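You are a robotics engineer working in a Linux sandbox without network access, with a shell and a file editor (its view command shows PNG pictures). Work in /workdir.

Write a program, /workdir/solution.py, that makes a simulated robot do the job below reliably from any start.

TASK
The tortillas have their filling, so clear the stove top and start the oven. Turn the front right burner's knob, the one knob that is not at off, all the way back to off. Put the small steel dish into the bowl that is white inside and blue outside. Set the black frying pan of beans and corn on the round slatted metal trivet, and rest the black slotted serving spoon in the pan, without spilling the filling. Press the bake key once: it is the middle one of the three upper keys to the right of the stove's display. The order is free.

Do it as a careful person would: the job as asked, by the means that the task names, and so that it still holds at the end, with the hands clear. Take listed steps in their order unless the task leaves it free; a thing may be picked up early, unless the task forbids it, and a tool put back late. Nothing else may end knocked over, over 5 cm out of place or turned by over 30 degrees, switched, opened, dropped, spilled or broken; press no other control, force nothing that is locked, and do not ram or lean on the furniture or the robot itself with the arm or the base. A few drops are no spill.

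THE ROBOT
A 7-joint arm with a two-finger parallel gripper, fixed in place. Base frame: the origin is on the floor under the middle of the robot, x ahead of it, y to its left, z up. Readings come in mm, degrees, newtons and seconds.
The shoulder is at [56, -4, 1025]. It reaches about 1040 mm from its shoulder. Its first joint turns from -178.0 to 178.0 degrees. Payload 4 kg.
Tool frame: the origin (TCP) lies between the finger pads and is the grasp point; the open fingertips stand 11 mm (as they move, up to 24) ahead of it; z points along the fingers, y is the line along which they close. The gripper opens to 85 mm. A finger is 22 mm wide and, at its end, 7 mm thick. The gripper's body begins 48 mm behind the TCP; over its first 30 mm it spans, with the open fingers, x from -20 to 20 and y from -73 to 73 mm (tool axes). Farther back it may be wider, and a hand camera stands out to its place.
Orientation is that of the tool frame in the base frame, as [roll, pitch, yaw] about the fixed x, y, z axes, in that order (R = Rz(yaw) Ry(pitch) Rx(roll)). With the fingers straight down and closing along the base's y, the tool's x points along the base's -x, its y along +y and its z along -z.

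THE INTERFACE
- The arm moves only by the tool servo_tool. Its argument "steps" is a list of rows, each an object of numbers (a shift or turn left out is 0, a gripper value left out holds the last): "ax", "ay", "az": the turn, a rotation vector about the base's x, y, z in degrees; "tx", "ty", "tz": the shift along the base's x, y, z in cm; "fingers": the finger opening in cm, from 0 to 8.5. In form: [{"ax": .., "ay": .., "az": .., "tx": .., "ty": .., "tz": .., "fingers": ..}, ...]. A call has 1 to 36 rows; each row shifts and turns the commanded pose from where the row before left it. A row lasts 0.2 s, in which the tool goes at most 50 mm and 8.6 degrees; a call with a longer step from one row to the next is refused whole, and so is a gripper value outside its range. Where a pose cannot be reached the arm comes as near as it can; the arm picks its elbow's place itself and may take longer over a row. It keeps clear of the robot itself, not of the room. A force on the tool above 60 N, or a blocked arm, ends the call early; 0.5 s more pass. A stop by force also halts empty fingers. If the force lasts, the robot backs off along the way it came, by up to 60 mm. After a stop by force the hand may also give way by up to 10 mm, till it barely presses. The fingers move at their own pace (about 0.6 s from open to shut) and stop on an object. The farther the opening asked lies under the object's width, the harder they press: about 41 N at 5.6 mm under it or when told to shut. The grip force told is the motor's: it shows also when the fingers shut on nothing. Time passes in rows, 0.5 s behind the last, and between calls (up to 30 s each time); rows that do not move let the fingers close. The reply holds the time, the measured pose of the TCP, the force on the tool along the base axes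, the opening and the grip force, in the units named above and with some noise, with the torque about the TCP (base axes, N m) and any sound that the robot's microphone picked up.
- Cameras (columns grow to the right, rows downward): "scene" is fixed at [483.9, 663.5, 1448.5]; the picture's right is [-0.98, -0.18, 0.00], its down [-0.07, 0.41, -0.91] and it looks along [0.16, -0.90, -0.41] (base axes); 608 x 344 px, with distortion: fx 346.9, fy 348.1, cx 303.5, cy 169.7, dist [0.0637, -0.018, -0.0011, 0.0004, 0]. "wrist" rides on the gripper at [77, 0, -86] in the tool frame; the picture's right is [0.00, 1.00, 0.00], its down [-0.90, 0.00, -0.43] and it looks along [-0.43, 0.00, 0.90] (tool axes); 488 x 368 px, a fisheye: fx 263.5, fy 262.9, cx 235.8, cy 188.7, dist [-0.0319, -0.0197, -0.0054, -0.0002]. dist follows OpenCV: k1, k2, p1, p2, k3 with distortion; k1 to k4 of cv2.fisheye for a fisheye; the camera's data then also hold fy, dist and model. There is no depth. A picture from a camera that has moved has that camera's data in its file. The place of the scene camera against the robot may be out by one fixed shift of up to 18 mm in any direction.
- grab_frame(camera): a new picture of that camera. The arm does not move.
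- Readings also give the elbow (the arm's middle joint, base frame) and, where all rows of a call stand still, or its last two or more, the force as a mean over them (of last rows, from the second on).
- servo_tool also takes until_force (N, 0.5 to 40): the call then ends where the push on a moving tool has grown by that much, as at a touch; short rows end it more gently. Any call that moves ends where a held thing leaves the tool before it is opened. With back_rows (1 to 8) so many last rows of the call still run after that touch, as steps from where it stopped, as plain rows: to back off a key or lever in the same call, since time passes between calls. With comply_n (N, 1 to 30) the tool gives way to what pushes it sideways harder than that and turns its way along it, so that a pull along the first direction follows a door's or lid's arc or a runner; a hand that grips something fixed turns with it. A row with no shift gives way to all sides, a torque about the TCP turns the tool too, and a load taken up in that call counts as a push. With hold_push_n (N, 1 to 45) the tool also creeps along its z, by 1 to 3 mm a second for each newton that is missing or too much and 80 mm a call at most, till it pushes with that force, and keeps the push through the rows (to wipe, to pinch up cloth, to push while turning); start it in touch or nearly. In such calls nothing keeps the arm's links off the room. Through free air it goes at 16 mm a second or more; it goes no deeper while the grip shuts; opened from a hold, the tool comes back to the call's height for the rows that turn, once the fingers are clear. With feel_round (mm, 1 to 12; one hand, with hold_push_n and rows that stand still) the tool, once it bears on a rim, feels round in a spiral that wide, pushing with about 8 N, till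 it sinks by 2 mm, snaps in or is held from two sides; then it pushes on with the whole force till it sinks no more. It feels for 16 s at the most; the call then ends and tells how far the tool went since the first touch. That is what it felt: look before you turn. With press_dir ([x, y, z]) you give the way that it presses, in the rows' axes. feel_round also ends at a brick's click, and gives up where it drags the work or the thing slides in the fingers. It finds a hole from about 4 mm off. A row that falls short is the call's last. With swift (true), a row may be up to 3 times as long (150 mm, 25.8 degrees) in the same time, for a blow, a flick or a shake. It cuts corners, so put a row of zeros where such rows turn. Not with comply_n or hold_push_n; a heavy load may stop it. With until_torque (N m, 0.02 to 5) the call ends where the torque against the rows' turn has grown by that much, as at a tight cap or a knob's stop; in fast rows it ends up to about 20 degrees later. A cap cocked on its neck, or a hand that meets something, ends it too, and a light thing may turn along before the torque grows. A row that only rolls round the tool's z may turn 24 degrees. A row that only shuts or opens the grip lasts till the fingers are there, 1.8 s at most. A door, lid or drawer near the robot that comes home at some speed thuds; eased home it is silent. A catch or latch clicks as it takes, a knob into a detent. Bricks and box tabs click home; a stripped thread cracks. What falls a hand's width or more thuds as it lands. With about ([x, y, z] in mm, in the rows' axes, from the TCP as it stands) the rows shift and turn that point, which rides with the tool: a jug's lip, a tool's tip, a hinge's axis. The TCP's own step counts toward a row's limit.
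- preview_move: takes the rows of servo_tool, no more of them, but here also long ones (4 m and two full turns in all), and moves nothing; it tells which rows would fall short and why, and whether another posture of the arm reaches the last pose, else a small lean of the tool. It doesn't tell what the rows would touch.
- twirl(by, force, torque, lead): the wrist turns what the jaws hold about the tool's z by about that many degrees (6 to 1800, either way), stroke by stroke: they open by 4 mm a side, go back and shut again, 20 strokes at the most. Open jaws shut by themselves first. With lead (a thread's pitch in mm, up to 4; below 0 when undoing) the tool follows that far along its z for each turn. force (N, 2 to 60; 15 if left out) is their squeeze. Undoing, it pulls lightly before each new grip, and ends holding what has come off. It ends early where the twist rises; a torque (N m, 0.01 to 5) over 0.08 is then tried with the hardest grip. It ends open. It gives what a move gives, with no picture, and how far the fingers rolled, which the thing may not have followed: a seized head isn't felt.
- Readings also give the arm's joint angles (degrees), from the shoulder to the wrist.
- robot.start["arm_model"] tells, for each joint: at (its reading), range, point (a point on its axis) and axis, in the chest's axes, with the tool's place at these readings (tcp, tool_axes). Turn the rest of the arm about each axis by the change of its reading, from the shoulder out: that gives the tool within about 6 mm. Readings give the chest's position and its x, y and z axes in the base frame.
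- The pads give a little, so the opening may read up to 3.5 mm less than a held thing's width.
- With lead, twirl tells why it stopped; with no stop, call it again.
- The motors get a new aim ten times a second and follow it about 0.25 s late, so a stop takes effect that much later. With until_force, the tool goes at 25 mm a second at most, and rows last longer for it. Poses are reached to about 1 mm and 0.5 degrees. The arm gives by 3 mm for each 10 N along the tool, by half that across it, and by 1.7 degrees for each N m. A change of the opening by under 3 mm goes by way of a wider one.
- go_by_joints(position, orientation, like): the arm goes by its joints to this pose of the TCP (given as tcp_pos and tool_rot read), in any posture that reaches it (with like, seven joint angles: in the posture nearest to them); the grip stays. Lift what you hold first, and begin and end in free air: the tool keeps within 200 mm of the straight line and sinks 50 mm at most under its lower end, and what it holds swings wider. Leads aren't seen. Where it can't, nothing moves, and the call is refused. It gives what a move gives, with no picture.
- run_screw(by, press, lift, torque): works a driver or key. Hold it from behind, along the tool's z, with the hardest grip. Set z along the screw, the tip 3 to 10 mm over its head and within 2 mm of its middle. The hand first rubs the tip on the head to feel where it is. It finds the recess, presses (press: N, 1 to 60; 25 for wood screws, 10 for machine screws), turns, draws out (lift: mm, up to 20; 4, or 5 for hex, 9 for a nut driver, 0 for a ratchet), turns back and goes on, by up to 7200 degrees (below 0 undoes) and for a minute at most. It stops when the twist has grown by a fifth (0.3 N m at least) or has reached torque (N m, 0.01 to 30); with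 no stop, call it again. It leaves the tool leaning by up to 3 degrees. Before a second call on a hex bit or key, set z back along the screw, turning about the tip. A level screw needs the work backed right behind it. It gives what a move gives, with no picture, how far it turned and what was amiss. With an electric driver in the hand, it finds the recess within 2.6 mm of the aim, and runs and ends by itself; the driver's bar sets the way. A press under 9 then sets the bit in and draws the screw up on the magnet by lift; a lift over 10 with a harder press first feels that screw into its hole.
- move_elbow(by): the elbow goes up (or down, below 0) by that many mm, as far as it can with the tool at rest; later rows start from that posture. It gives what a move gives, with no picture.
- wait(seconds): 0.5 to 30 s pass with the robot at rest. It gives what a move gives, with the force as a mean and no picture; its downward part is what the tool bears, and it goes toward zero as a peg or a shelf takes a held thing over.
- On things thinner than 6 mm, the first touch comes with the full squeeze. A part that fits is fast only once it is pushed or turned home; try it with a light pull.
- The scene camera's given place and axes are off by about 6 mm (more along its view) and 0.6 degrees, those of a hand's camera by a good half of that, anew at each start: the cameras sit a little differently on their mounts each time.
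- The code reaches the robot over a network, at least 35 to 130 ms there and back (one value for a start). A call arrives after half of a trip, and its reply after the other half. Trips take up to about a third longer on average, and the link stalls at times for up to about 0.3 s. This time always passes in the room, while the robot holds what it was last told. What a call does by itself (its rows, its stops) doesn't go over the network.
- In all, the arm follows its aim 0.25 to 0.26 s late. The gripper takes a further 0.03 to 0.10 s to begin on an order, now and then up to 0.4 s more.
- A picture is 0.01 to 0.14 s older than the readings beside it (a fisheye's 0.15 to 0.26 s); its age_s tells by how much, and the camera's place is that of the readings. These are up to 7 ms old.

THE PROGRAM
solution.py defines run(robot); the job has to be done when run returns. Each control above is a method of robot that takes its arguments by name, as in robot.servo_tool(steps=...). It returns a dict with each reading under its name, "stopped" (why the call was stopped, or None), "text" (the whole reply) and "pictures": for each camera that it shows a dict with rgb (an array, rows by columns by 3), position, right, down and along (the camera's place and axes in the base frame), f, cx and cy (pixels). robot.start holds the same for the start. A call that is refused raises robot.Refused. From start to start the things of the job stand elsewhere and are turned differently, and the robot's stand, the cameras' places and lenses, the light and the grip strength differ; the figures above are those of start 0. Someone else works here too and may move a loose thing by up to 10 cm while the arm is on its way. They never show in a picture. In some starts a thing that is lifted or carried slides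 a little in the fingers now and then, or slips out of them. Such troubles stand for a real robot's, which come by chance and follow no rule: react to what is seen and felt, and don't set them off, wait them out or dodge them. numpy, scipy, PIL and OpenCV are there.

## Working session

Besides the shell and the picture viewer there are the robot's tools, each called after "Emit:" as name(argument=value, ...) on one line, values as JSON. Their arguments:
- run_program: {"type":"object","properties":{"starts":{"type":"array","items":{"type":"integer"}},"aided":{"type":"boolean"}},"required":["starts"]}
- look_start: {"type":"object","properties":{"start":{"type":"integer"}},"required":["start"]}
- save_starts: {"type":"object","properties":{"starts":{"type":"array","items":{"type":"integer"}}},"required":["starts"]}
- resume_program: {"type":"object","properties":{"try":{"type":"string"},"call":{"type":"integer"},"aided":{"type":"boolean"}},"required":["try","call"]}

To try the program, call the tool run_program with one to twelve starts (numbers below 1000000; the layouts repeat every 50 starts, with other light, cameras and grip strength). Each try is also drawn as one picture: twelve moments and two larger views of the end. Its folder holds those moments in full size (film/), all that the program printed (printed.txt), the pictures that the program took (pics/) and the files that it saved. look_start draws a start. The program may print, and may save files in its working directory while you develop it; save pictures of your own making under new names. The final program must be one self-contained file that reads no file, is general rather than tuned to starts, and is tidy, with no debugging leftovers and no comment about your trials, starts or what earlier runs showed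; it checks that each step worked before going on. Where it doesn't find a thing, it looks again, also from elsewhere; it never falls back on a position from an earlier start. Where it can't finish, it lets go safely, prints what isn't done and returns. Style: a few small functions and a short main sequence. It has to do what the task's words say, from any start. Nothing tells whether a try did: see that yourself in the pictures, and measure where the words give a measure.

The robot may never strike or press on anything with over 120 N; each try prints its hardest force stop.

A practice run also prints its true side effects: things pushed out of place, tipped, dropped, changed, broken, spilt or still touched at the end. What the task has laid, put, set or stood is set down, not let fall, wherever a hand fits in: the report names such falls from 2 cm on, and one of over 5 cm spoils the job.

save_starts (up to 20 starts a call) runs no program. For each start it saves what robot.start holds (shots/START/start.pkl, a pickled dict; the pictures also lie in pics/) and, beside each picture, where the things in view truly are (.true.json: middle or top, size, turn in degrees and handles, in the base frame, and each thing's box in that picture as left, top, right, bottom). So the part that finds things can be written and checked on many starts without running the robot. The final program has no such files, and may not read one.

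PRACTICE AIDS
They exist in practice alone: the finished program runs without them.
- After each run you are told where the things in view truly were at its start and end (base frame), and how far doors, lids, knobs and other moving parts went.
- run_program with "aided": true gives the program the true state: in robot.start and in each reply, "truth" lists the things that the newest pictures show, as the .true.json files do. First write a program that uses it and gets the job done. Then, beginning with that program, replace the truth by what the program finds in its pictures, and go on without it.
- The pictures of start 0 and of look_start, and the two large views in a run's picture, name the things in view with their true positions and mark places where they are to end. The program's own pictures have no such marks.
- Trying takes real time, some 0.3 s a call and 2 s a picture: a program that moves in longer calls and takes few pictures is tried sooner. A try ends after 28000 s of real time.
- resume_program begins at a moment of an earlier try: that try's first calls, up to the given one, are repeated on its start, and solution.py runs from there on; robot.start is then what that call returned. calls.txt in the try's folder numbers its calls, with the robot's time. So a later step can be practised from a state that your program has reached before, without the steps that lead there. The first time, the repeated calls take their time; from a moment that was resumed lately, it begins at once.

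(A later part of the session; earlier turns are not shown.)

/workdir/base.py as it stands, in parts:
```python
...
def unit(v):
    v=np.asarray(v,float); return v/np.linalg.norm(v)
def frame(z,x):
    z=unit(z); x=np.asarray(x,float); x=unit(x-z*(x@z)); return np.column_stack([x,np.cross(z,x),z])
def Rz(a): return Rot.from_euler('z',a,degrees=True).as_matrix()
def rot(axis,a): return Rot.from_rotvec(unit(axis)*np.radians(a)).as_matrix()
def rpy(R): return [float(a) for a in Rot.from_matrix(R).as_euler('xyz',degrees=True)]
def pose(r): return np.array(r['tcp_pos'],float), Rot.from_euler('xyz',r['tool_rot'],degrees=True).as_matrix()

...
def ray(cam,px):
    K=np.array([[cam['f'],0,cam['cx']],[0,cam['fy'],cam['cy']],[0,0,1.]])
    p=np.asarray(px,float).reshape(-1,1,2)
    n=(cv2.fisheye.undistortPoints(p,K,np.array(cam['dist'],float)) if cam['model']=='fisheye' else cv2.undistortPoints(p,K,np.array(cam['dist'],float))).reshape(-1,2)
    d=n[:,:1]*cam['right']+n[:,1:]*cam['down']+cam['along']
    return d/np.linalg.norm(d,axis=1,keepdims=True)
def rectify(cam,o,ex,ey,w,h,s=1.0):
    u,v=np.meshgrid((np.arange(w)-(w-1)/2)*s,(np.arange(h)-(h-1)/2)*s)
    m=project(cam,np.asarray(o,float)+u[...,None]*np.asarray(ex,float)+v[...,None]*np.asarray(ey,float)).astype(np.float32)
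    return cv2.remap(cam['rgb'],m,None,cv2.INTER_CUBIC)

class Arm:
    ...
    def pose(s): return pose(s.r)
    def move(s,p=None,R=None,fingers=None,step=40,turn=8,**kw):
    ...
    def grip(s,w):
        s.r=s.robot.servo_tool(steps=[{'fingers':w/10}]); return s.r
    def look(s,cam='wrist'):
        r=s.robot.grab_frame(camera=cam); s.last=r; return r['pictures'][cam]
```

```bash
cd /workdir; ls runs/004_start0 runs/004_start0/pics | head -40; python3 - <<'E'
import pickle,cv2,numpy as np
o=pickle.load(open('runs/004_start0/out.pkl','rb'))
D={n:c for n,c,*_ in o}
ims=[cv2.resize(D[n]['rgb'][...,::-1],None,fx=1.5,fy=1.5,interpolation=cv2.INTER_CUBIC) for n in ['handle_side','knob','closed','key','key2','key3']]
cv2.imwrite('/tmp/a.png',np.vstack([np.hstack(ims[i*2:i*2+2]) for i in range(3)]))
for t in o[-2][5]: print(t)
E
```

```text
runs/004_start0:
calls.txt
film
film.png
out.pkl
pics
printed.txt
solution.py

runs/004_start0/pics:
000_scene.json
000_scene.png
000_wrist.json
000_wrist.png
003_wrist.json
003_wrist.png
005_wrist.json
005_wrist.png
007_wrist.json
007_wrist.png
010_wrist.json
010_wrist.png
012_wrist.json
012_wrist.png
014_wrist.json
014_wrist.png
017_wrist.json
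017_wrist.png
019_wrist.json
019_wrist.png
021_wrist.json
021_wrist.png
023_wrist.json
023_wrist.png
027_wrist.json
027_wrist.png
030_wrist.json
030_wrist.png
032_wrist.json
032_wrist.png
{'name': 'front right burner knob', 'centre': [371.0, -105.0, 838.0], 'handles': [[358.0, -105.0, 839.0]], 'moves': 'turns', 'axis': [-0.99, 0.0, 0.13], 'pivot': [383.0, -105.0, 836.0], 'now': 90.0, 'shut_open': [0.0, 180.0]}
{'name': 'small steel dish', 'centre': [768.0, 145.0, 924.0], 'size': [86.0, 84.0, 23.0], 'yaw': -164.0, 'tilt': 0, 'foot_top_z': [912.0, 936.0]}
{'name': 'frying pan', 'centre': [551.0, -150.0, 999.0], 'size': [514.0, 312.0, 106.0], 'yaw': -90.0, 'tilt': 0, 'foot_top_z': [946.0, 1052.0], 'handles': [[525.0, -320.0, 1035.0]]}
{'name': 'trivet', 'centre': [377.0, -551.0, 924.0], 'size': [180.0, 180.0, 18.0], 'yaw': 31.0, 'tilt': 0, 'foot_top_z': [915.0, 933.0]}
{'name': 'black slotted spoon', 'centre': [630.0, -515.0, 930.0], 'size': [346.0, 82.0, 32.0], 'yaw': -90.0, 'tilt': 0, 'foot_top_z': [913.0, 947.0], 'handles': [[630.0, -410.0, 929.0]]}
{'name': 'bake key', 'centre': [960.0, 85.0, 1144.0], 'handles': [[959.0, 85.0, 1144.0]], 'moves': 'slides', 'axis': [0.98, 0.0, -0.21], 'now': -0.0, 'shut_open': [0.0, 2.0]}
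{'name': 'up arrow key', 'centre': [960.0, 110.0, 1143.0], 'handles': [[959.0, 110.0, 1143.0]], 'moves': 'slides', 'axis': [0.98, 0.0, -0.21], 'now': -0.0, 'shut_open': [0.0, 2.0]}
{'name': 'broil key', 'centre': [961.0, 60.0, 1145.0], 'handles': [[959.0, 60.0, 1145.0]], 'moves': 'slides', 'axis': [0.98, 0.0, -0.21], 'now': -0.0, 'shut_open': [0.0, 2.0]}
{'name': 'off key', 'centre': [954.0, 81.0, 1115.0], 'handles': [[952.0, 81.0, 1115.0]], 'moves': 'slides', 'axis': [0.98, 0.0, -0.21], 'now': -0.0, 'shut_open': [0.0, 2.0]}
{'name': 'down arrow key', 'centre': [954.0, 106.0, 1114.0], 'handles': [[952.0, 106.0, 1114.0]], 'moves': 'slides', 'axis': [0.98, 0.0, -0.21], 'now': -0.0, 'shut_open': [0.0, 2.0]}
{'name': 'key lock key', 'centre': [954.0, 57.0, 1116.0], 'handles': [[953.0, 57.0, 1116.0]], 'moves': 'slides', 'axis': [0.98, 0.0, -0.21], 'now': -0.0, 'shut_open': [0.0, 2.0]}
{'name': 'oven light key', 'centre': [961.0, 212.0, 1145.0], 'handles': [[959.0, 212.0, 1145.0]], 'moves': 'slides', 'axis': [0.98, 0.0, -0.21], 'now': -0.0, 'shut_open': [0.0, 2.0]}
{'name': 'keep warm key', 'centre': [954.0, 211.0, 1115.0], 'handles': [[952.0, 211.0, 1115.0]], 'moves': 'slides', 'axis': [0.98, 0.0, -0.21], 'now': -0.0, 'shut_open': [0.0, 2.0]}
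{'name': 'timer key', 'centre': [960.0, 236.0, 1144.0], 'handles': [[959.0, 236.0, 1144.0]], 'moves': 'slides', 'axis': [0.98, 0.0, -0.21], 'now': -0.0, 'shut_open': [0.0, 2.0]}
{'name': 'clock key', 'centre': [954.0, 235.0, 1114.0], 'handles': [[952.0, 235.0, 1114.0]], 'moves': 'slides', 'axis': [0.98, 0.0, -0.21], 'now': -0.0, 'shut_open': [0.0, 2.0]}
{'name': 'back right burner cap', 'centre': [782.0, -47.0, 930.0], 'size': [86.0, 86.0, 8.0], 'yaw': -90.0, 'tilt': 0, 'foot_top_z': [926.0, 934.0]}
```

View /tmp/a.png

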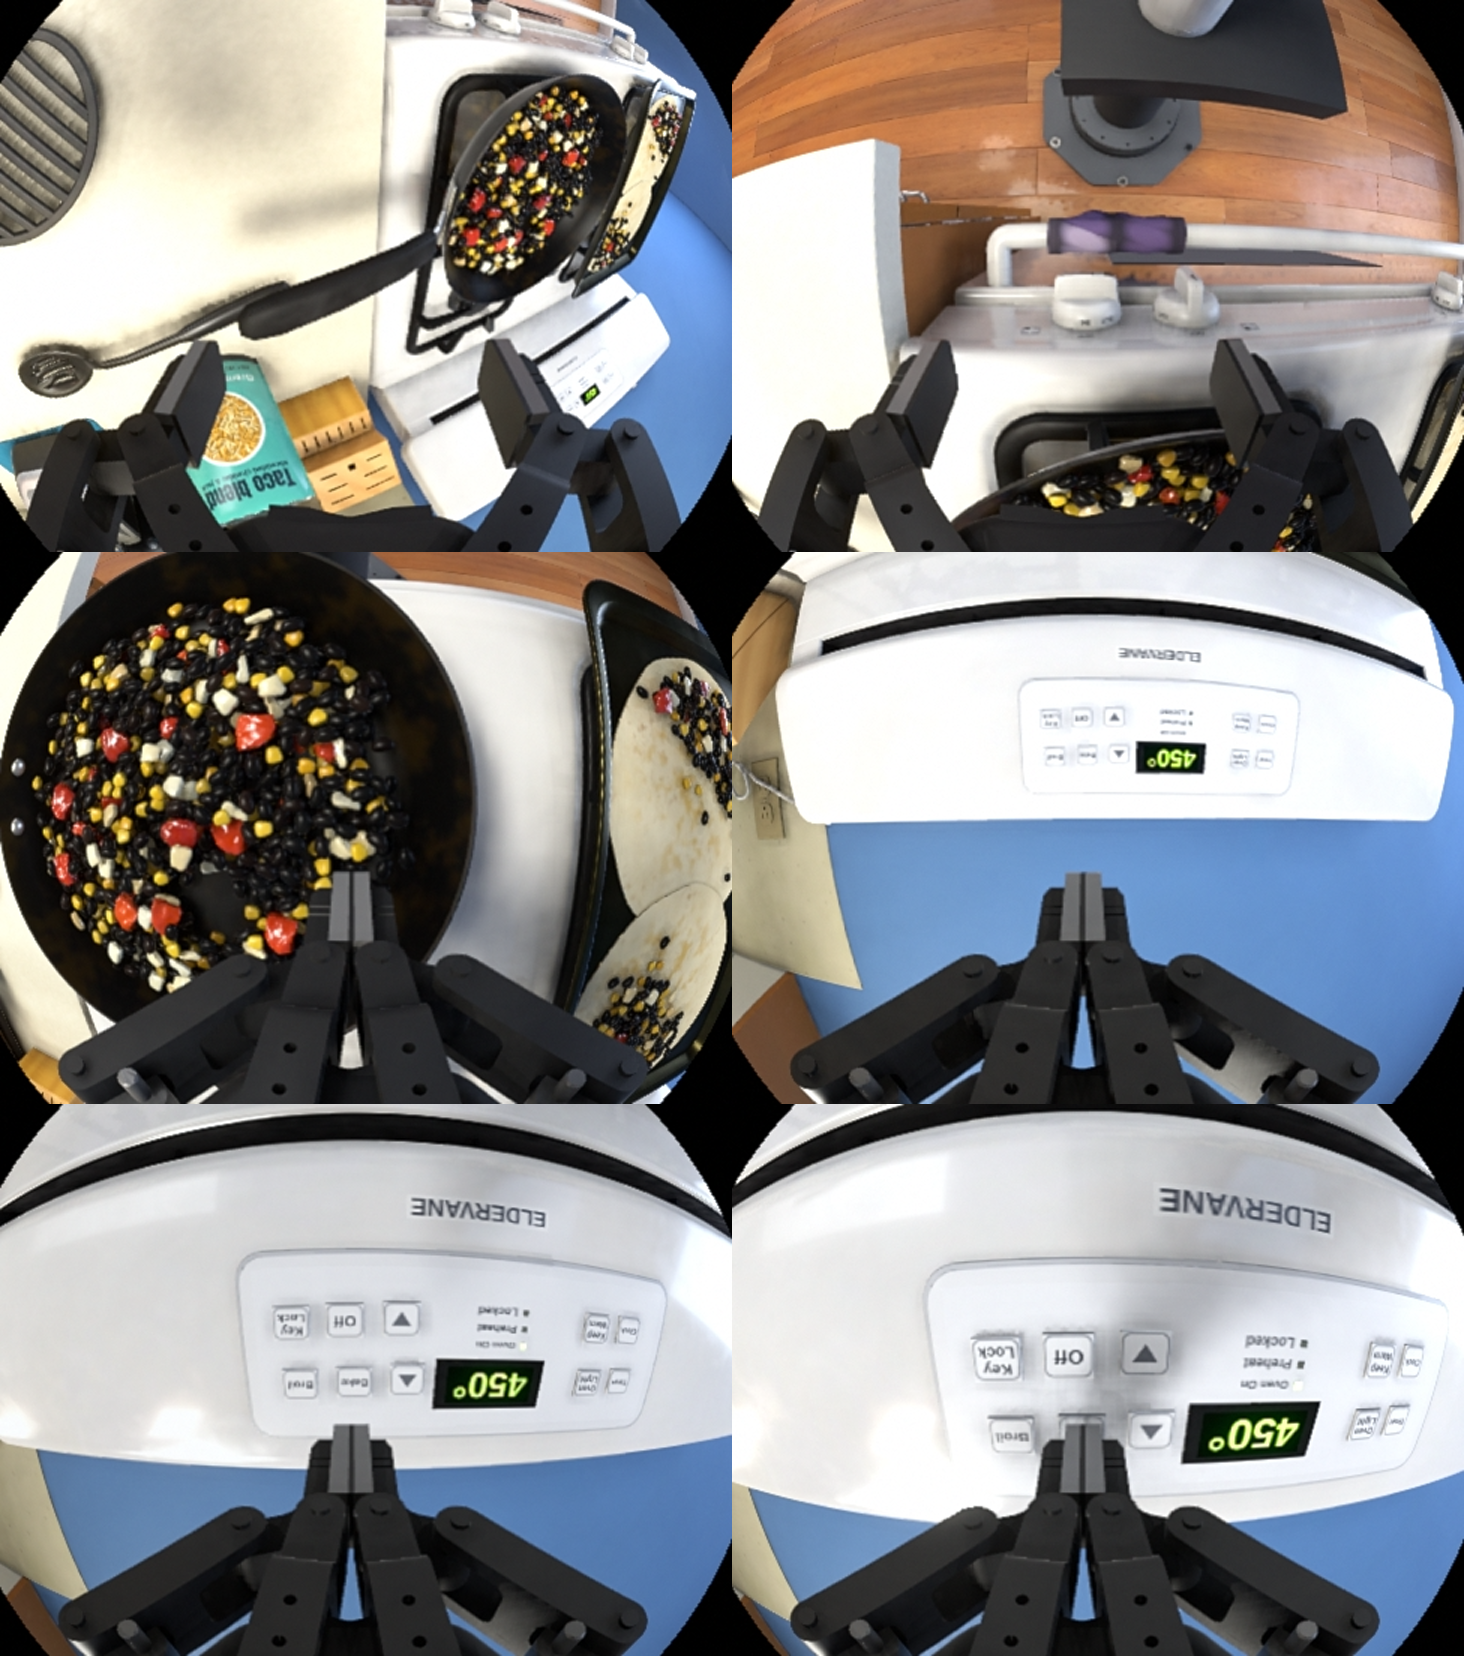

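```bash
cd /workdir
cat > data.py <<'E'
import json,pickle,numpy as np
from base import *
def truth(s):
    T={}
    for c in('scene','wrist'):
        for t in json.load(open(f'/workdir/shots/{s%50}/pics/000_{c}.true.json'))['things']: T[t['name']]=t
    return T
def Kframe(s):
    T=truth(s); k=T['front right burner knob']; a=round(np.degrees(np.arctan2(-k['axis'][1],-k['axis'][0]))/45)*45
    return np.array([k['centre'][0],k['centre'][1],0.]),a
def start(s): return pickle.load(open(f'/workdir/shots/{s}/start.pkl','rb'))
def toK(s,p):
    o,a=Kframe(s); return (np.array(p,float)-o)@Rz(a)
E
python3 - <<'E'
from data import *
import collections
G=collections.defaultdict(list)
for s in range(40):
    T=truth(s); o,a=Kframe(s)
    f=lambda n,k='centre': tuple(int(v) for v in np.round(toK(s,T[n][k]))[:2]) if n in T else None
    print(s,'rob',tuple(int(v) for v in np.round(toK(s,[0,0,0]))[:2]),a,'dish',f('small steel dish'),'triv',f('trivet'),'spoon',f('black slotted spoon'),int(T['black slotted spoon']['yaw']-a),'bowl',f('leftover bowl','top'))
ims=[]
for s in (5,12):
    o,a=Kframe(s); R=Rz(a); c=start(s)['pictures']['scene']
    im=rectify(c,o+R@[280,-250,915],-R[:,1],-R[:,0],900,450,2.0)[...,::-1].copy()
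    for y in range(-1100,700,100):
        u=int((-250-y)/2+449.5); cv2.line(im,(u,0),(u,449),(0,0,255),1) if y%500==0 else cv2.line(im,(u,0),(u,8),(0,0,255),1); cv2.putText(im,str(y),(u-15,20),0,0.35,(0,255,255))
    for x in range(-100,750,100):
        v=int((280-x)/2+224.5); cv2.line(im,(0,v),(899 if x%500==0 else 8,v),(0,0,255),1); cv2.putText(im,str(x),(10,v),0,0.35,(0,255,255))
    ims.append(im)
cv2.imwrite('/tmp/a.png',np.vstack(ims))
E
```

```text
0 rob (-371, 105) 0 dish (397, 250) triv (6, -446) spoon (259, -410) -90 bowl None
1 rob (-371, 105) 0 dish (432, 256) triv (18, -448) spoon (227, -548) -89 bowl (53, -723)
2 rob (-371, -95) 0 dish (468, 249) triv (35, -285) spoon (259, -410) -90 bowl (2, -813)
3 rob (-371, 105) 45 dish (276, 264) triv (48, -385) spoon (259, -410) -90 bowl None
4 rob (-371, 105) 45 dish (412, 255) triv (-7, -369) spoon (259, -410) -90 bowl None
5 rob (-321, 205) 0 dish (439, 256) triv (48, -246) spoon (259, -410) -90 bowl (8, -556)
6 rob (-371, 205) 0 dish (501, 237) triv (36, -318) spoon (248, -495) -88 bowl None
7 rob (-371, 105) 45 dish (491, 255) triv (30, -312) spoon (260, -410) -90 bowl (15, -844)
8 rob (-371, -95) 0 dish (353, 253) triv (76, -478) spoon (259, -410) -90 bowl (94, -805)
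9 rob (-371, 105) 0 dish (487, 257) triv (63, -379) spoon (259, -410) -90 bowl (87, -586)
10 rob (-321, 155) 0 dish (479, 269) triv (-17, -286) spoon (259, -410) -90 bowl (102, -567)
11 rob (-371, 155) 0 dish (476, 259) triv (60, -270) spoon (259, -410) -90 bowl (34, -546)
12 rob (-321, 155) 0 dish (406, 265) triv (42, -279) spoon (259, -410) -90 bowl (89, -636)
13 rob (-321, 205) 45 dish (501, 237) triv (37, -230) spoon (148, -494) -145 bowl None
14 rob (-321, 155) 0 dish (433, 254) triv (-5, -308) spoon (259, -410) -90 bowl (181, -694)
15 rob (-271, 205) 0 dish (386, 266) triv (5, -301) spoon (261, -530) 92 bowl (45, -635)
16 rob (-371, 5) 45 dish (445, 255) triv (-6, -359) spoon (259, -410) -90 bowl None
17 rob (-321, 155) 0 dish (444, 257) triv (1, -377) spoon (211, -523) -87 bowl (8, -696)
18 rob (-271, 205) 0 dish (431, 255) triv (21, -300) spoon (259, -410) -90 bowl (95, -638)
19 rob (-321, 155) 0 dish (510, 260) triv (51, -360) spoon (259, -410) -90 bowl (97, -666)
20 rob (-321, 155) 0 dish (388, 249) triv (51, -289) spoon (259, -410) -90 bowl (73, -657)
21 rob (-371, 105) 45 dish (470, 252) triv (24, -393) spoon (260, -410) -90 bowl (42, -823)
22 rob (-371, -95) 0 dish (458, 269) triv (81, -379) spoon (259, -410) -90 bowl None
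23 rob (-321, -245) -45 dish (494, 252) triv (35, -397) spoon (260, -409) -90 bowl None
24 rob (-371, 105) 45 dish (419, 252) triv (36, -395) spoon (259, -410) -90 bowl None
25 rob (-421, -45) 0 dish (385, 252) triv (-15, -214) spoon (229, -609) -106 bowl None
26 rob (-371, 155) 0 dish (410, 259) triv (90, -293) spoon (259, -410) -90 bowl (48, -540)
27 rob (-321, 155) 0 dish (420, 256) triv (-16, -305) spoon (259, -410) -90 bowl None
28 rob (-371, 105) 0 dish (384, 268) triv (5, -346) spoon (259, -410) -90 bowl (27, -750)
29 rob (-371, 105) 0 dish (390, 253) triv (-3, -492) spoon (259, -410) -90 bowl None
30 rob (-321, -145) 0 dish (378, 255) triv (20, -290) spoon (259, -410) -90 bowl (29, -846)
31 rob (-371, 105) 45 dish (501, 238) triv (54, -359) spoon (259, -410) -90 bowl None
32 rob (-371, 5) 45 dish (423, 264) triv (-4, -322) spoon (259, -410) -90 bowl None
33 rob (-321, 155) 0 dish (450, 262) triv (-20, -231) spoon (259, -410) -90 bowl (59, -518)
34 rob (-321, 155) 0 dish (444, 251) triv (61, -485) spoon (259, -410) -90 bowl (161, -712)
35 rob (-371, 5) 45 dish (438, 249) triv (26, -545) spoon (259, -410) -90 bowl None
36 rob (-371, 155) 0 dish (397, 255) triv (30, -276) spoon (259, -410) -90 bowl (0, -575)
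37 rob (-271, 205) 0 dish (433, 258) triv (13, -214) spoon (259, -410) -90 bowl (39, -583)
38 rob (-371, 105) 45 dish (511, 246) triv (11, -330) spoon (260, -410) -90 bowl None
39 rob (-371, 105) 45 dish (429, 261) triv (-2, -381) spoon (260, -410) -90 bowl None
```

View /tmp/a.png

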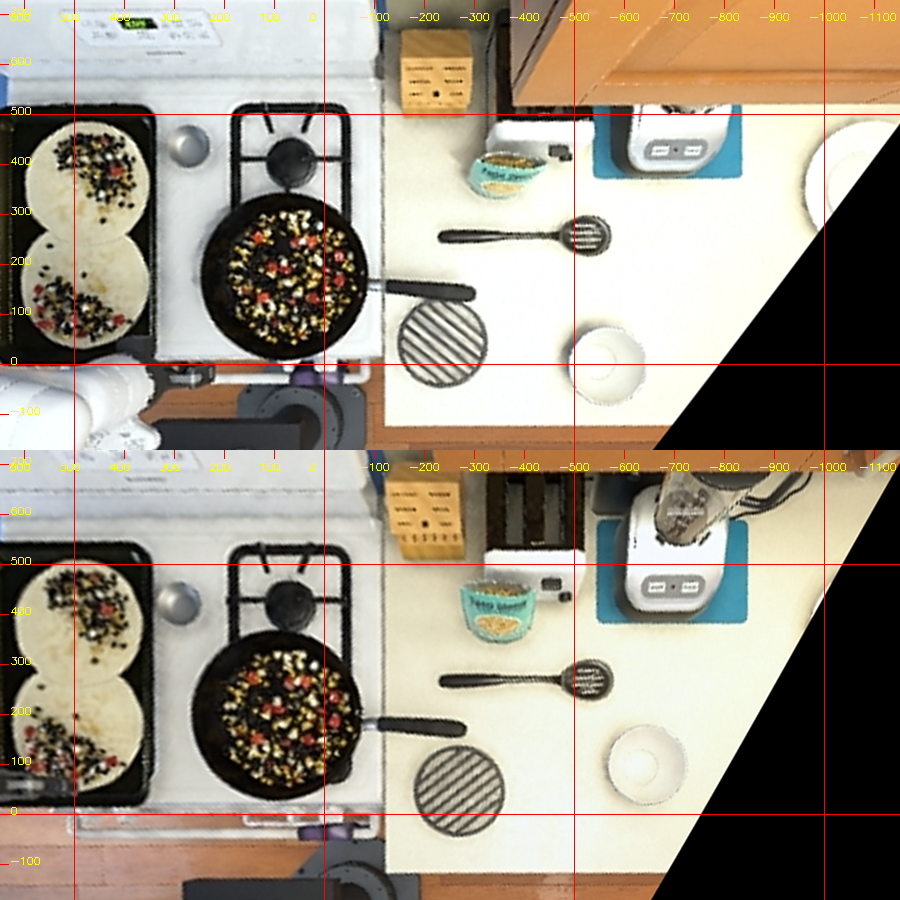

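```bash
cd /workdir
cat > kin.py <<'E'
class Kin:
    def __init__(s,start):
        m=start['arm_model']; C=np.array(start['chest axes'],float).T; o=np.array(start['chest position'],float)
        s.at=np.array(m['at']); s.lim=np.array(m['range']); s.pt=np.array(m['point'])@C.T+o
        ax=np.array(m['axis'])@C.T; s.ax=ax/np.linalg.norm(ax,axis=1,keepdims=True)
        s.tcp=C@m['tcp']+o; s.R=Rot.from_matrix(C@np.array(m['tool_axes']).T).as_matrix()
    def fk(s,q):
        q=np.atleast_2d(q); n=len(q); R=np.tile(np.eye(3),(n,1,1)); t=np.zeros((n,3)); P=[];A=[]
        for i in range(7):
            P.append(R@s.pt[i]+t); A.append(R@s.ax[i])
            R=R@Rot.from_rotvec(np.radians(q[:,i:i+1]-s.at[i])*s.ax[i]).as_matrix(); t=P[-1]-R@s.pt[i]
        return R@s.tcp+t,R@s.R,np.stack(P,1),np.stack(A,1)
    def ik(s,p,R,q,iters=40):
        q=np.array(np.atleast_2d(q),float)
        for it in range(iters):
            t,Rq,P,A=s.fk(q)
            e=np.hstack([(p-t)/300,Rot.from_matrix(R@Rq.transpose(0,2,1)).as_rotvec()])
            J=np.concatenate([np.cross(A,t[:,None]-P)/300,A],2)
            dq=np.degrees((J@np.linalg.solve(J.transpose(0,2,1)@J+1e-3*np.eye(6),e[...,None]))[...,0])
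            dq*=np.minimum(1,25/(np.abs(dq).max(1,keepdims=True)+1e-9))
            q=np.clip(q+dq,s.lim[:,0]+2,s.lim[:,1]-2)
        return q,np.linalg.norm(e,axis=1)*300
    def best(s,p,R,q0):
        az=np.degrees(np.arctan2(p[1],p[0]-60))
        seeds=np.array([[az+d,30,d*.8,70,j5,j6,j7] for d in(-30,0,30) for j5,j6 in((0,60),(0,-40),(70,60),(-70,60)) for j7 in(-130,0,130)]+[q0],float)
        q,e=s.ik(p,R,seeds)
        c=np.abs(q-q0).max(1)*.3+np.abs(q[:,2])+1e3*(e>1)+e
        i=np.argmin(c); return q[i],e[i]
def camera_pose(campos,target,up):
    al=unit(np.array(target,float)-campos); u=np.array(up,float); u=unit(u-al*(u@al))
    R=frame(0.903*al+0.43*u,-0.43*al+0.903*u); return np.array(campos)-R@np.array([77,0,-86.]),R
E
cat > explore2.py <<'E'
import pickle
def run(robot):
    A=Arm(robot); out=[]; kin=Kin(robot.start)
    T={t['name']:t for t in robot.start['truth']}
    O=np.array(T['front right burner knob']['centre'])*[1,1,0]
    def say(n): print(n,A.r['clock'],np.round(A.r['tcp_pos']-O,1),A.r['tool_rot'],A.r['joint angles'],A.r['force'],A.r['moment'],A.r['gripper_width'],A.r['grasp_force'],A.r['stopped'],[k for k in A.r if 'reach' in k or 'sound' in k or 'hear' in k])
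    def shot(n,cam='wrist'):
        c=A.look(cam); out.append((n,c,A.r['tcp_pos'],A.r['tool_rot'],A.r['gripper_width'],A.last.get('truth'))); say(n)
        pickle.dump(out,open('out.pkl','wb'))
    def go(p,R):
        q,e=kin.best(O+p,R,np.array(A.r['joint angles']))
        try: A.r=robot.go_by_joints(position=[float(v) for v in O+p],orientation=rpy(R),like=[float(v) for v in q])
        except robot.Refused as x: print('refused',x,q,e)
    def tool(tilt,az=0,roll=0): return Rz(az)@rot([0,1,0],-tilt)@frame([0,0,-1],[-1,0,0])@Rz(roll)
    go([-40,0,1050],tool(5)); A.move(O+[-35,0,960],tool(12)); shot('knob1')
    A.move(O+[-25,0,890],tool(12)); shot('knob2')
    A.move(O+[-25,40,890],tool(12)); shot('knob3')
    A.move(O+[-25,-30,890],tool(12)); shot('knob4')
    A.move(O+[-40,0,1100],tool(5))
    d=np.array(T['small steel dish']['centre'])-O
    go(d+[-20,0,200],tool(35)); shot('dish1')
    A.move(O+d+[0,0,70],tool(35)); shot('dish2')
    A.move(O+d+[-40,0,100],tool(60)); shot('dish3')
    A.move(O+d+[-40,0,250],tool(50))
    go([160,-200,1180],tool(15)); shot('handle_top')
    go([130,-400,1150],tool(25,-20)); shot('spoon_top')
    go([20,-750,1100],tool(30,-60)); shot('bowl_top')
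    go([0,-420,1100],tool(30,-20))
    A.move(O+[180,-430,1010],tool(50,-10)); shot('spoon_side')
    A.move(O+[0,-380,1120],tool(50,-10))
    A.move(O+[60,-200,1110],tool(70,0)); shot('handle_side')
    A.move(O+[0,-200,1180],tool(20,0))
    go([160,-160,1130],tool(0,-5.5)); shot('pregrasp')
    A.move(O+[160,-160,1030]); shot('around')
    A.grip(0); shot('gripped')
    for i in range(5):
        A.move(A.pose()[0]+[0,0,5]); A.r=robot.wait(seconds=0.6); say('lift')
    shot('lifted'); shot('lifted','scene')
    print([t for t in A.last['truth'] if 'pan' in t['name']])
    A.move(O+[160,-160,1030],step=5); A.grip(85); A.move(O+[160,-160,1130])
E
cat base.py kin.py explore2.py > solution.py
```

```text
(no output)
```

Emit:
run_program(starts=[2], aided=true)

```text
start 2: the program ran to its end; ended at 74 s after 51 calls; force stops 0; side effects: none; picture: runs/005_start2/film.png
truly, at the start (base frame, mm): front right burner knob middle [371.0, 95.0, 838.0], turned to 90.0 degrees (shut 0.0, open 180.0); small steel dish middle [839.0, 344.0, 924.0], turned -30.0 degrees; leftover bowl top [373.0, -718.0, 923.0], turned 131.0 degrees; frying pan middle [551.0, 50.0, 999.0], turned -90.0 degrees; trivet middle [406.0, -190.0, 924.0], turned -180.0 degrees; black slotted spoon middle [630.0, -315.0, 930.0], turned -90.0 degrees; bake key middle [960.0, 285.0, 1144.0], slid to -0.0 (shut 0.0, open 2.0); back right burner knob middle [371.0, 174.0, 838.0], turned to 0.0 degrees (shut 0.0, open 180.0)
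truly, at the end (base frame, mm): front right burner knob middle [371.0, 95.0, 838.0], turned to 90.0 degrees (shut 0.0, open 180.0); small steel dish middle [839.0, 344.0, 924.0], turned -30.0 degrees; frying pan middle [550.0, 50.0, 999.0], turned -86.0 degrees; trivet middle [406.0, -190.0, 924.0], turned -180.0 degrees; black slotted spoon middle [630.0, -315.0, 930.0], turned -90.0 degrees; bake key middle [960.0, 285.0, 1144.0], slid to -0.0 (shut 0.0, open 2.0); open bag of shredded cheese middle [736.0, -262.0, 1010.0], turned -92.0 degrees; right grate middle [665.0, 153.0, 927.0], turned -90.0 degrees; back right burner cap middle [782.0, 153.0, 930.0], turned -90.0 degrees; back right burner knob middle [371.0, 174.0, 838.0], turned to 0.0 degrees (shut 0.0, open 180.0); top drawer middle [498.0, -290.0, 778.0], slid to 0.0 (shut 0.0, open 475.0); slotted wooden block middle [935.0, -135.0, 1008.0], turned -90.0 degrees
truly, parts that move: front right burner knob turns from 0 (shut) to 180 (open) degrees: 90 at the start, 90 to 90 on the way, 90 at the end; bake key slides from 0 (shut) to 2 (open) mm: -0 at the start, -0 to -0 on the way, -0 at the end; back right burner knob turns from 0 (shut) to 180 (open) degrees: 0 at the start, 0 to 0 on the way, 0 at the end; back left burner knob turns from 0 (shut) to 180 (open) degrees: 0 at the start, 0 to 0 on the way, 0 at the end; top drawer slides from 0 (shut) to 475 (open) mm: 0 at the start, 0 to 0 on the way, 0 at the end; oven door turns from 0 (shut) to 88 (open) degrees: -0 at the start, -0 to -0 on the way, -0 at the end; down arrow key slides from 0 (shut) to 2 (open) mm: -0 at the start, -0 to -0 on the way, -0 at the end; off key slides from 0 (shut) to 2 (open) mm: -0 at the start, -0 to -0 on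 the way, -0 at the end
e_top 26.9 [ 159.9 -200.3 1179.7] [179.8, 15.2, 179.9] [-1.7, 12.7, 18.7, 69.9, 170.7, -83.8, 19.2] [0.4, 0.6, 0.2] [-0.02, -0.01, -0.04] 85.1 0.1 None []
spoon_top 29.7 [ 129.6 -401.2 1150.1] [180.0, 24.9, 159.9] [-42.7, 13.5, -4.3, 77.1, 172.6, -65.9, 20.2] [-0.4, -0.9, 0.1] [0.02, 0.0, -0.01] 85.1 0.0 None []
bowl_top 32.9 [  20.5 -748.8 1100.9] [179.8, 30.0, 120.0] [-57.8, 39.1, 15.6, 48.3, 164.7, -64.1, 10.6] [0.1, -1.0, 0.3] [-0.03, 0.02, 0.01] 85.1 0.0 None []
spoon_side 39.4 [ 180.2 -429.1 1008.8] [179.9, 50.1, 170.0] [-71.5, 25.0, -30.7, 109.0, 114.4, -17.4, 96.5] [-0.2, 0.4, -1.5] [0.03, -0.03, 0.01] 85.1 0.1 None []
handle_side 45.8 [  59.7 -201.1 1110.5] [-179.4, 69.4, -179.4] [-142.7, -33.3, -49.6, 145.1, 90.7, -98.6, 125.5] [0.5, 0.2, 0.8] [-0.02, 0.04, 0.02] 85.1 0.0 None []
pregrasp 54.7 [ 160.3 -160.4 1130.3] [179.9, -0.1, 174.3] [2.5, 22.9, 18.0, 62.9, 172.9, -95.3, 7.9] [-0.1, 0.5, 0.2] [0.0, 0.01, -0.02] 85.1 0.0 None []
around 56.1 [ 160.7 -162.7 1032.8] [-179.5, 0.3, 174.2] [4.0, 23.8, 18.3, 79.6, 173.0, -77.5, 8.5] [-1.3, -3.1, 7.8] [-0.45, 0.03, -0.02] 85.1 0.0 None []
gripped 57.8 [ 160.3 -161.2 1033.8] [-179.7, 0.5, 174.3] [4.0, 23.6, 18.3, 79.7, 172.9, -77.4, 8.7] [0.5, -1.0, 10.0] [-0.08, -0.09, -0.01] 0.0 22.9 None []
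lift 60.0 [ 160.2 -158.7 1038.3] [180.0, 0.3, 174.5] [4.1, 23.5, 18.2, 79.0, 172.7, -78.4, 8.7] [0.0, 1.4, 8.6] [-0.03, -0.04, 0.02] 0.0 22.2 None []
lift 62.0 [ 160.5 -156.4 1042.3] [179.8, 0.2, 174.6] [4.1, 23.5, 18.2, 78.2, 172.5, -79.3, 8.7] [0.5, 4.1, 7.0] [0.04, -0.02, 0.02] 0.0 22.1 None []
lift 64.1 [ 160.2 -155.6 1046.1] [179.7, 0.1, 174.8] [4.1, 23.4, 18.2, 77.6, 172.5, -80.0, 8.8] [0.3, 4.6, 6.2] [0.12, -0.04, 0.05] 0.0 22.4 None []
lift 66.1 [ 159.8 -155.4 1051. ] [179.7, 0.1, 174.7] [4.2, 23.2, 18.3, 77.0, 172.5, -80.9, 8.7] [0.2, 5.3, 4.9] [0.08, 0.03, -0.01] 0.0 22.6 None []
lift 68.2 [ 160.2 -157.4 1054.7] [179.9, 0.0, 174.6] [4.1, 23.3, 18.4, 76.2, 172.6, -81.7, 8.6] [-0.1, 2.9, 3.4] [0.01, 0.01, -0.03] 0.0 22.3 None []
lifted 68.2 [ 160.2 -157.4 1054.7] [179.9, 0.0, 174.6] [4.1, 23.3, 18.4, 76.2, 172.6, -81.7, 8.6] [-0.1, 2.9, 3.4] [0.01, 0.01, -0.03] 0.0 22.3 None []
lifted 68.2 [ 160.2 -157.4 1054.7] [179.9, 0.0, 174.6] [4.1, 23.3, 18.4, 76.2, 172.6, -81.7, 8.6] [-0.1, 2.9, 3.4] [0.01, 0.01, -0.03] 0.0 22.3 None []
[{'name': 'frying pan', 'centre': [551.0, 50.0, 999.0], 'size': [514.0, 312.0, 106.0], 'yaw': -89.0, 'tilt': 0, 'foot_top_z': [946.0, 1052.0], 'handles': [[528.0, -121.0, 1035.0]]}]
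```

```bash
cd /workdir; head -9 runs/005_start2/printed.txt | cut -c1-140; python3 - <<'E'
import pickle,cv2,numpy as np
o=pickle.load(open('runs/005_start2/out.pkl','rb'))
D={n:c for n,c,*_ in o}
ims=[D[n]['rgb'][...,::-1] for n in ['knob1','knob2','knob3','dish1','dish2','dish3','handle_top','spoon_top','bowl_top','spoon_side','handle_side','pregrasp']]
cv2.imwrite('/tmp/a.png',np.vstack([np.hstack(ims[i*3:i*3+3]) for i in range(4)]))
E
```

```text
knob1 4.6 [-3.450e+01  2.000e-01  9.595e+02] [179.9, 11.8, 180.0] [25.9, -3.1, 2.2, 128.6, 6.9, 43.8, 151.7] [-0.4, -0.5, -0.5] [-0.02, -0.0
knob2 5.7 [-2.680e+01  5.000e-01  8.897e+02] [-179.7, 12.1, -179.9] [25.7, 6.8, 2.4, 136.0, 10.6, 26.7, 147.7] [-0.2, -0.1, -0.9] [0.04, -0.
knob3 6.8 [-24.6  39.5 889.9] [-180.0, 12.2, -180.0] [31.5, 9.0, 0.5, 133.1, 13.2, 28.1, 137.9] [0.9, 0.3, -0.8] [0.03, 0.02, 0.03] 85.1 0.0
knob4 8.0 [-24.3 -31.4 890.7] [179.7, 12.2, 180.0] [17.2, 5.4, 2.1, 137.4, 6.2, 25.5, 159.6] [-0.7, 1.0, -0.1] [0.01, 0.02, -0.02] 85.1 0.0 
refused it found no way there; nothing moved [ 39.27801812  71.08758631 -42.12657344   4.          62.59653434
  93.92395044 168.78945261] 163.92229230027726
dish1 10.0 [ -39.1    1.6 1099.9] [-179.7, 5.0, 179.9] [20.2, -6.6, -1.2, 103.0, 2.0, 79.1, 158.2] [-0.5, -0.6, -0.2] [0.02, -0.02, 0.01] 85
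dish2 14.3 [468.  249.3 994.5] [179.9, 34.8, -179.7] [29.4, 65.4, -1.0, 15.8, 18.4, 68.5, 148.6] [-0.5, -0.1, -0.2] [-0.01, 0.01, -0.01] 85.
dish3 16.2 [ 427.9  246.7 1023.4] [179.7, 59.9, 179.5] [51.0, 47.8, 30.3, 71.6, 40.2, 18.9, 106.7] [1.2, -0.5, 0.7] [0.0, 0.1, 0.02] 85.1 0.
```

View /tmp/a.png

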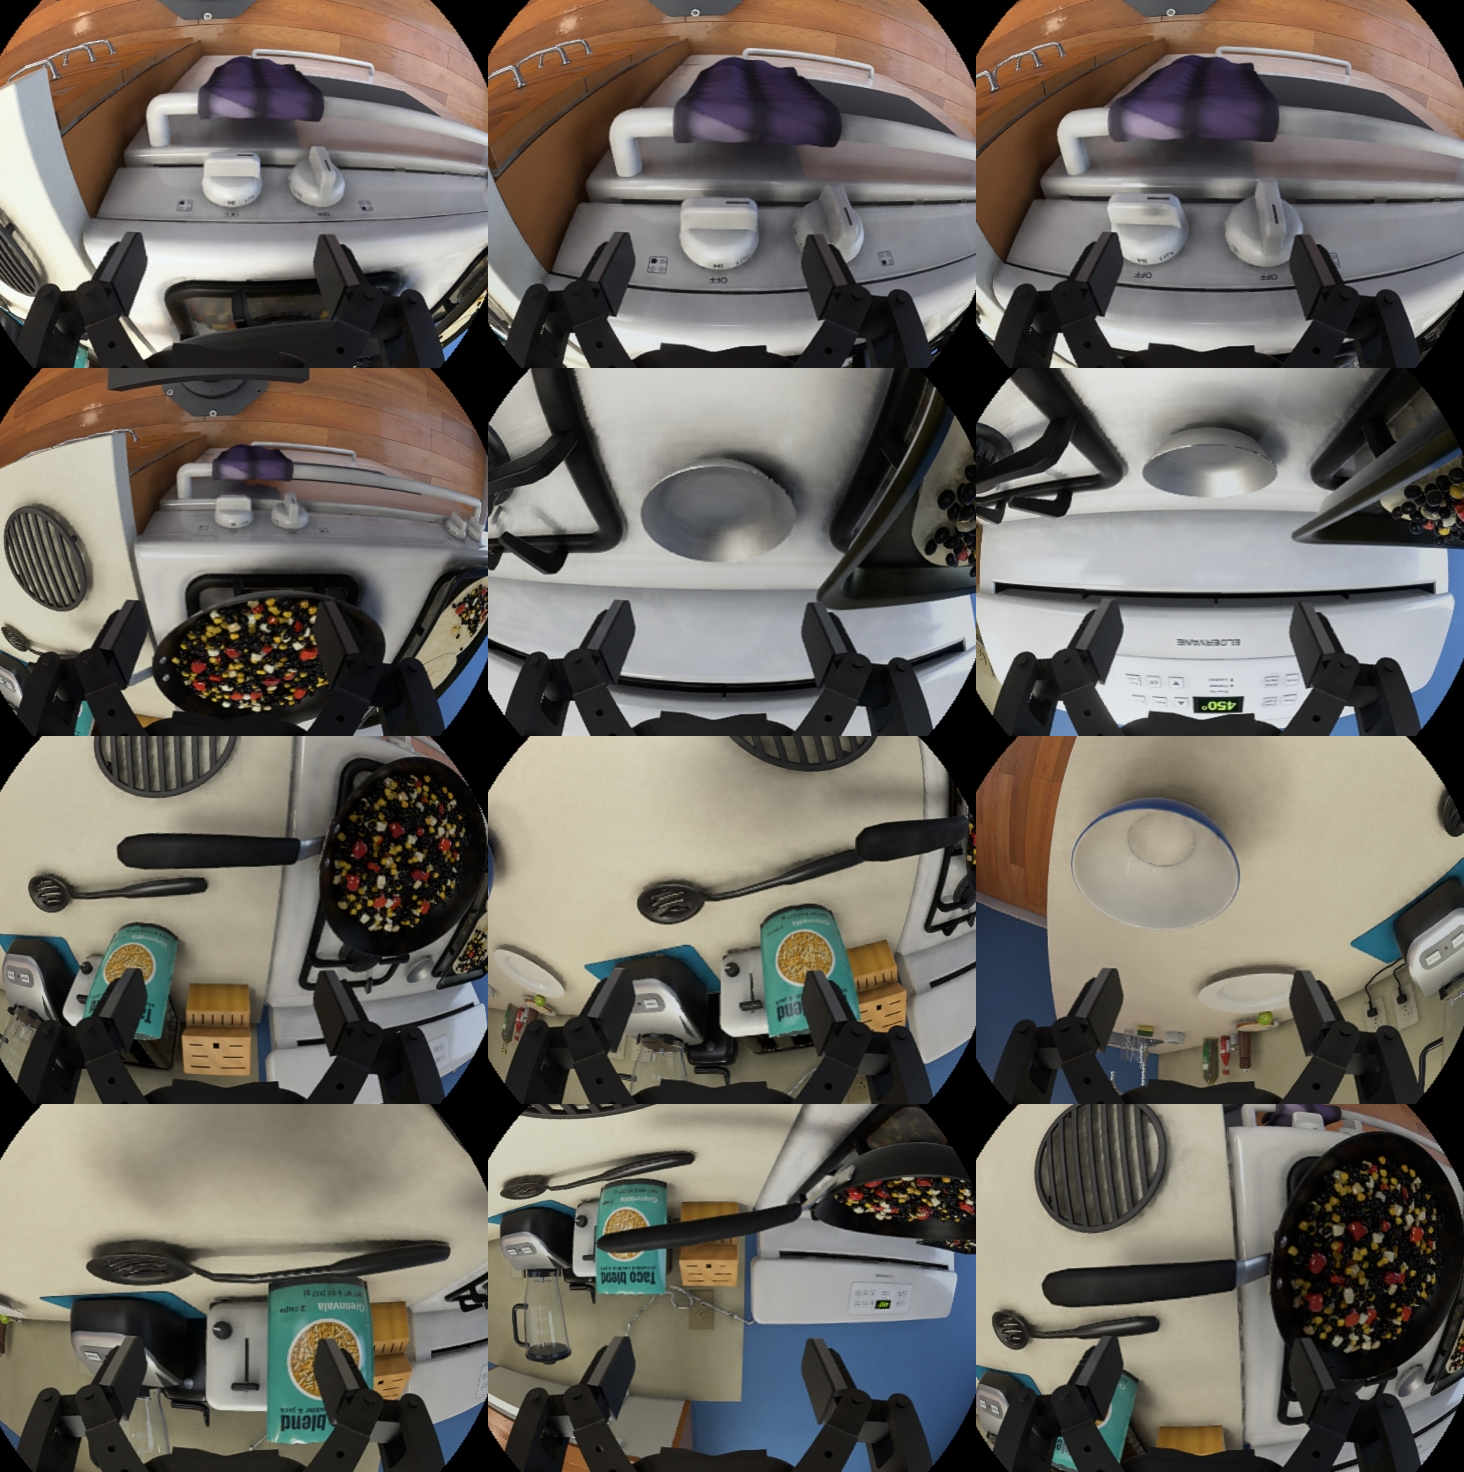

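```bash
cd /workdir
cat > viz.py <<'E'
from base import *
def gridview(c,O,o,ex,ey,w,h,s,step=20,lab=''):
    o=np.array(o,float); ex=unit(ex); ey=unit(ey)
    im=rectify(c,O+o,ex,ey,w,h,s)[...,::-1].copy()
    im=(255*(im/255.)**0.7).astype(np.uint8)
    for k in range(-40,41):
        u=int(round(k*step/s+(w-1)/2)); v=int(round(k*step/s+(h-1)/2))
        if 0<=u<w: cv2.line(im,(u,0),(u,6),(0,0,255)); cv2.putText(im,str(k*step),(u-10,16),0,0.3,(0,0,255))
        if 0<=v<h: cv2.line(im,(0,v),(6,v),(0,0,255)); cv2.putText(im,str(k*step),(8,v+3),0,0.3,(0,0,255))
        for j in range(-40,41):
            vv=int(round(j*step/s+(h-1)/2))
            if 0<=u<w and 0<=vv<h: cv2.circle(im,(u,vv),1,(0,255,0) if (k or j) else (0,0,255),-1)
    cv2.putText(im,lab,(30,h-6),0,0.45,(255,0,0))
    return im
E
python3 - <<'E'
import pickle
from viz import *
o=pickle.load(open('runs/005_start2/out.pkl','rb')); D={n:c for n,c,*_ in o}; O=np.array([371,95,0.])
h=unit([-26,-269,0]); n=np.cross([0,0,1],h)
a=gridview(D['handle_side'],O,[180,54,1000]+h*220,h,[0,0,-1],700,240,.5,lab='handle side; origin 220 from the centre,z1000')
b=gridview(D['pregrasp'],O,[180,54,1035]+h*220,h,n,700,240,.5,lab='handle top z1035')
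c=gridview(D['spoon_side'],O,[259,-410,930],[0,-1,0],[0,0,-1],700,200,.55,lab='spoon side')
d=gridview(D['spoon_top'],O,[259,-410,930],[0,-1,0],[1,0,0],700,200,.55,lab='spoon top')
e=gridview(D['dish2'],O,[468,249,936],[0,-1,0],[-1,0,0],350,350,.35,10,'dish z936')
f=gridview(D['dish3'],O,[468,249,924],[0,-1,0],[0,0,-1],350,350,.35,10,'dish side')
g=gridview(D['knob2'],O,[-13,0,839],[0,-1,0],[-.13,0,-.99],350,350,.25,10,'knob front plane')
i=gridview(D['knob1'],O,[0,0,844],[0,-1,0],[-1,0,0],350,350,.25,10,'knob top z844')
cv2.imwrite('/tmp/a.png',np.vstack([np.hstack([a,b]),np.hstack([c,d]),np.hstack([e,f,g,i])]))
print([t for t in o[8][5] if 'bowl' in t['name']])
# bowl rim
c=D['bowl_top']; px=np.array([[1073,862],[1239,865],[1160,928],[1160,808],[1095,822],[1222,828],[1105,912],[1215,910]])-[976,736]
for z in (965,975,985,995):
    r=ray(c,px); P=c['position']+r*((z-c['position'][2])/r[:,2])[:,None]-O
    s=np.linalg.lstsq(np.c_[2*P[:,:2],np.ones(len(P))],(P[:,:2]**2).sum(1),rcond=None)[0]; print(z,s[:2],np.sqrt(s[2]+s[:2]@s[:2]))
c=D['pregrasp']; px=np.array([[1275,1280],[1300,1170],[1350,1133],[1420,1160],[1457,1230],[1440,1290],[1400,1340],[1290,1325]])-[976,1104]
for z in (985,995,1005):
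    r=ray(c,px); P=c['position']+r*((z-c['position'][2])/r[:,2])[:,None]-O
    s=np.linalg.lstsq(np.c_[2*P[:,:2],np.ones(len(P))],(P[:,:2]**2).sum(1),rcond=None)[0]; print(z,s[:2],np.sqrt(s[2]+s[:2]@s[:2]))
E
```

```text
[{'name': 'leftover bowl', 'top': [373.0, -718.0, 923.0], 'size': [54.0, 54.0], 'yaw': 131.0}]
965 [   4.09895602 -830.58876139] 80.32657358791786
975 [   1.80393518 -820.24984093] 75.62361260501724
985 [-4.91085666e-01 -8.09910920e+02] 70.92065162211644
995 [  -2.78610651 -799.57200002] 66.2176906392277
985 [166.3454392   37.91966666] 138.91541673766278
995 [162.7304201   29.62315941] 132.87561600993814
1005 [159.11540101  21.32665216] 126.83581528221369
```

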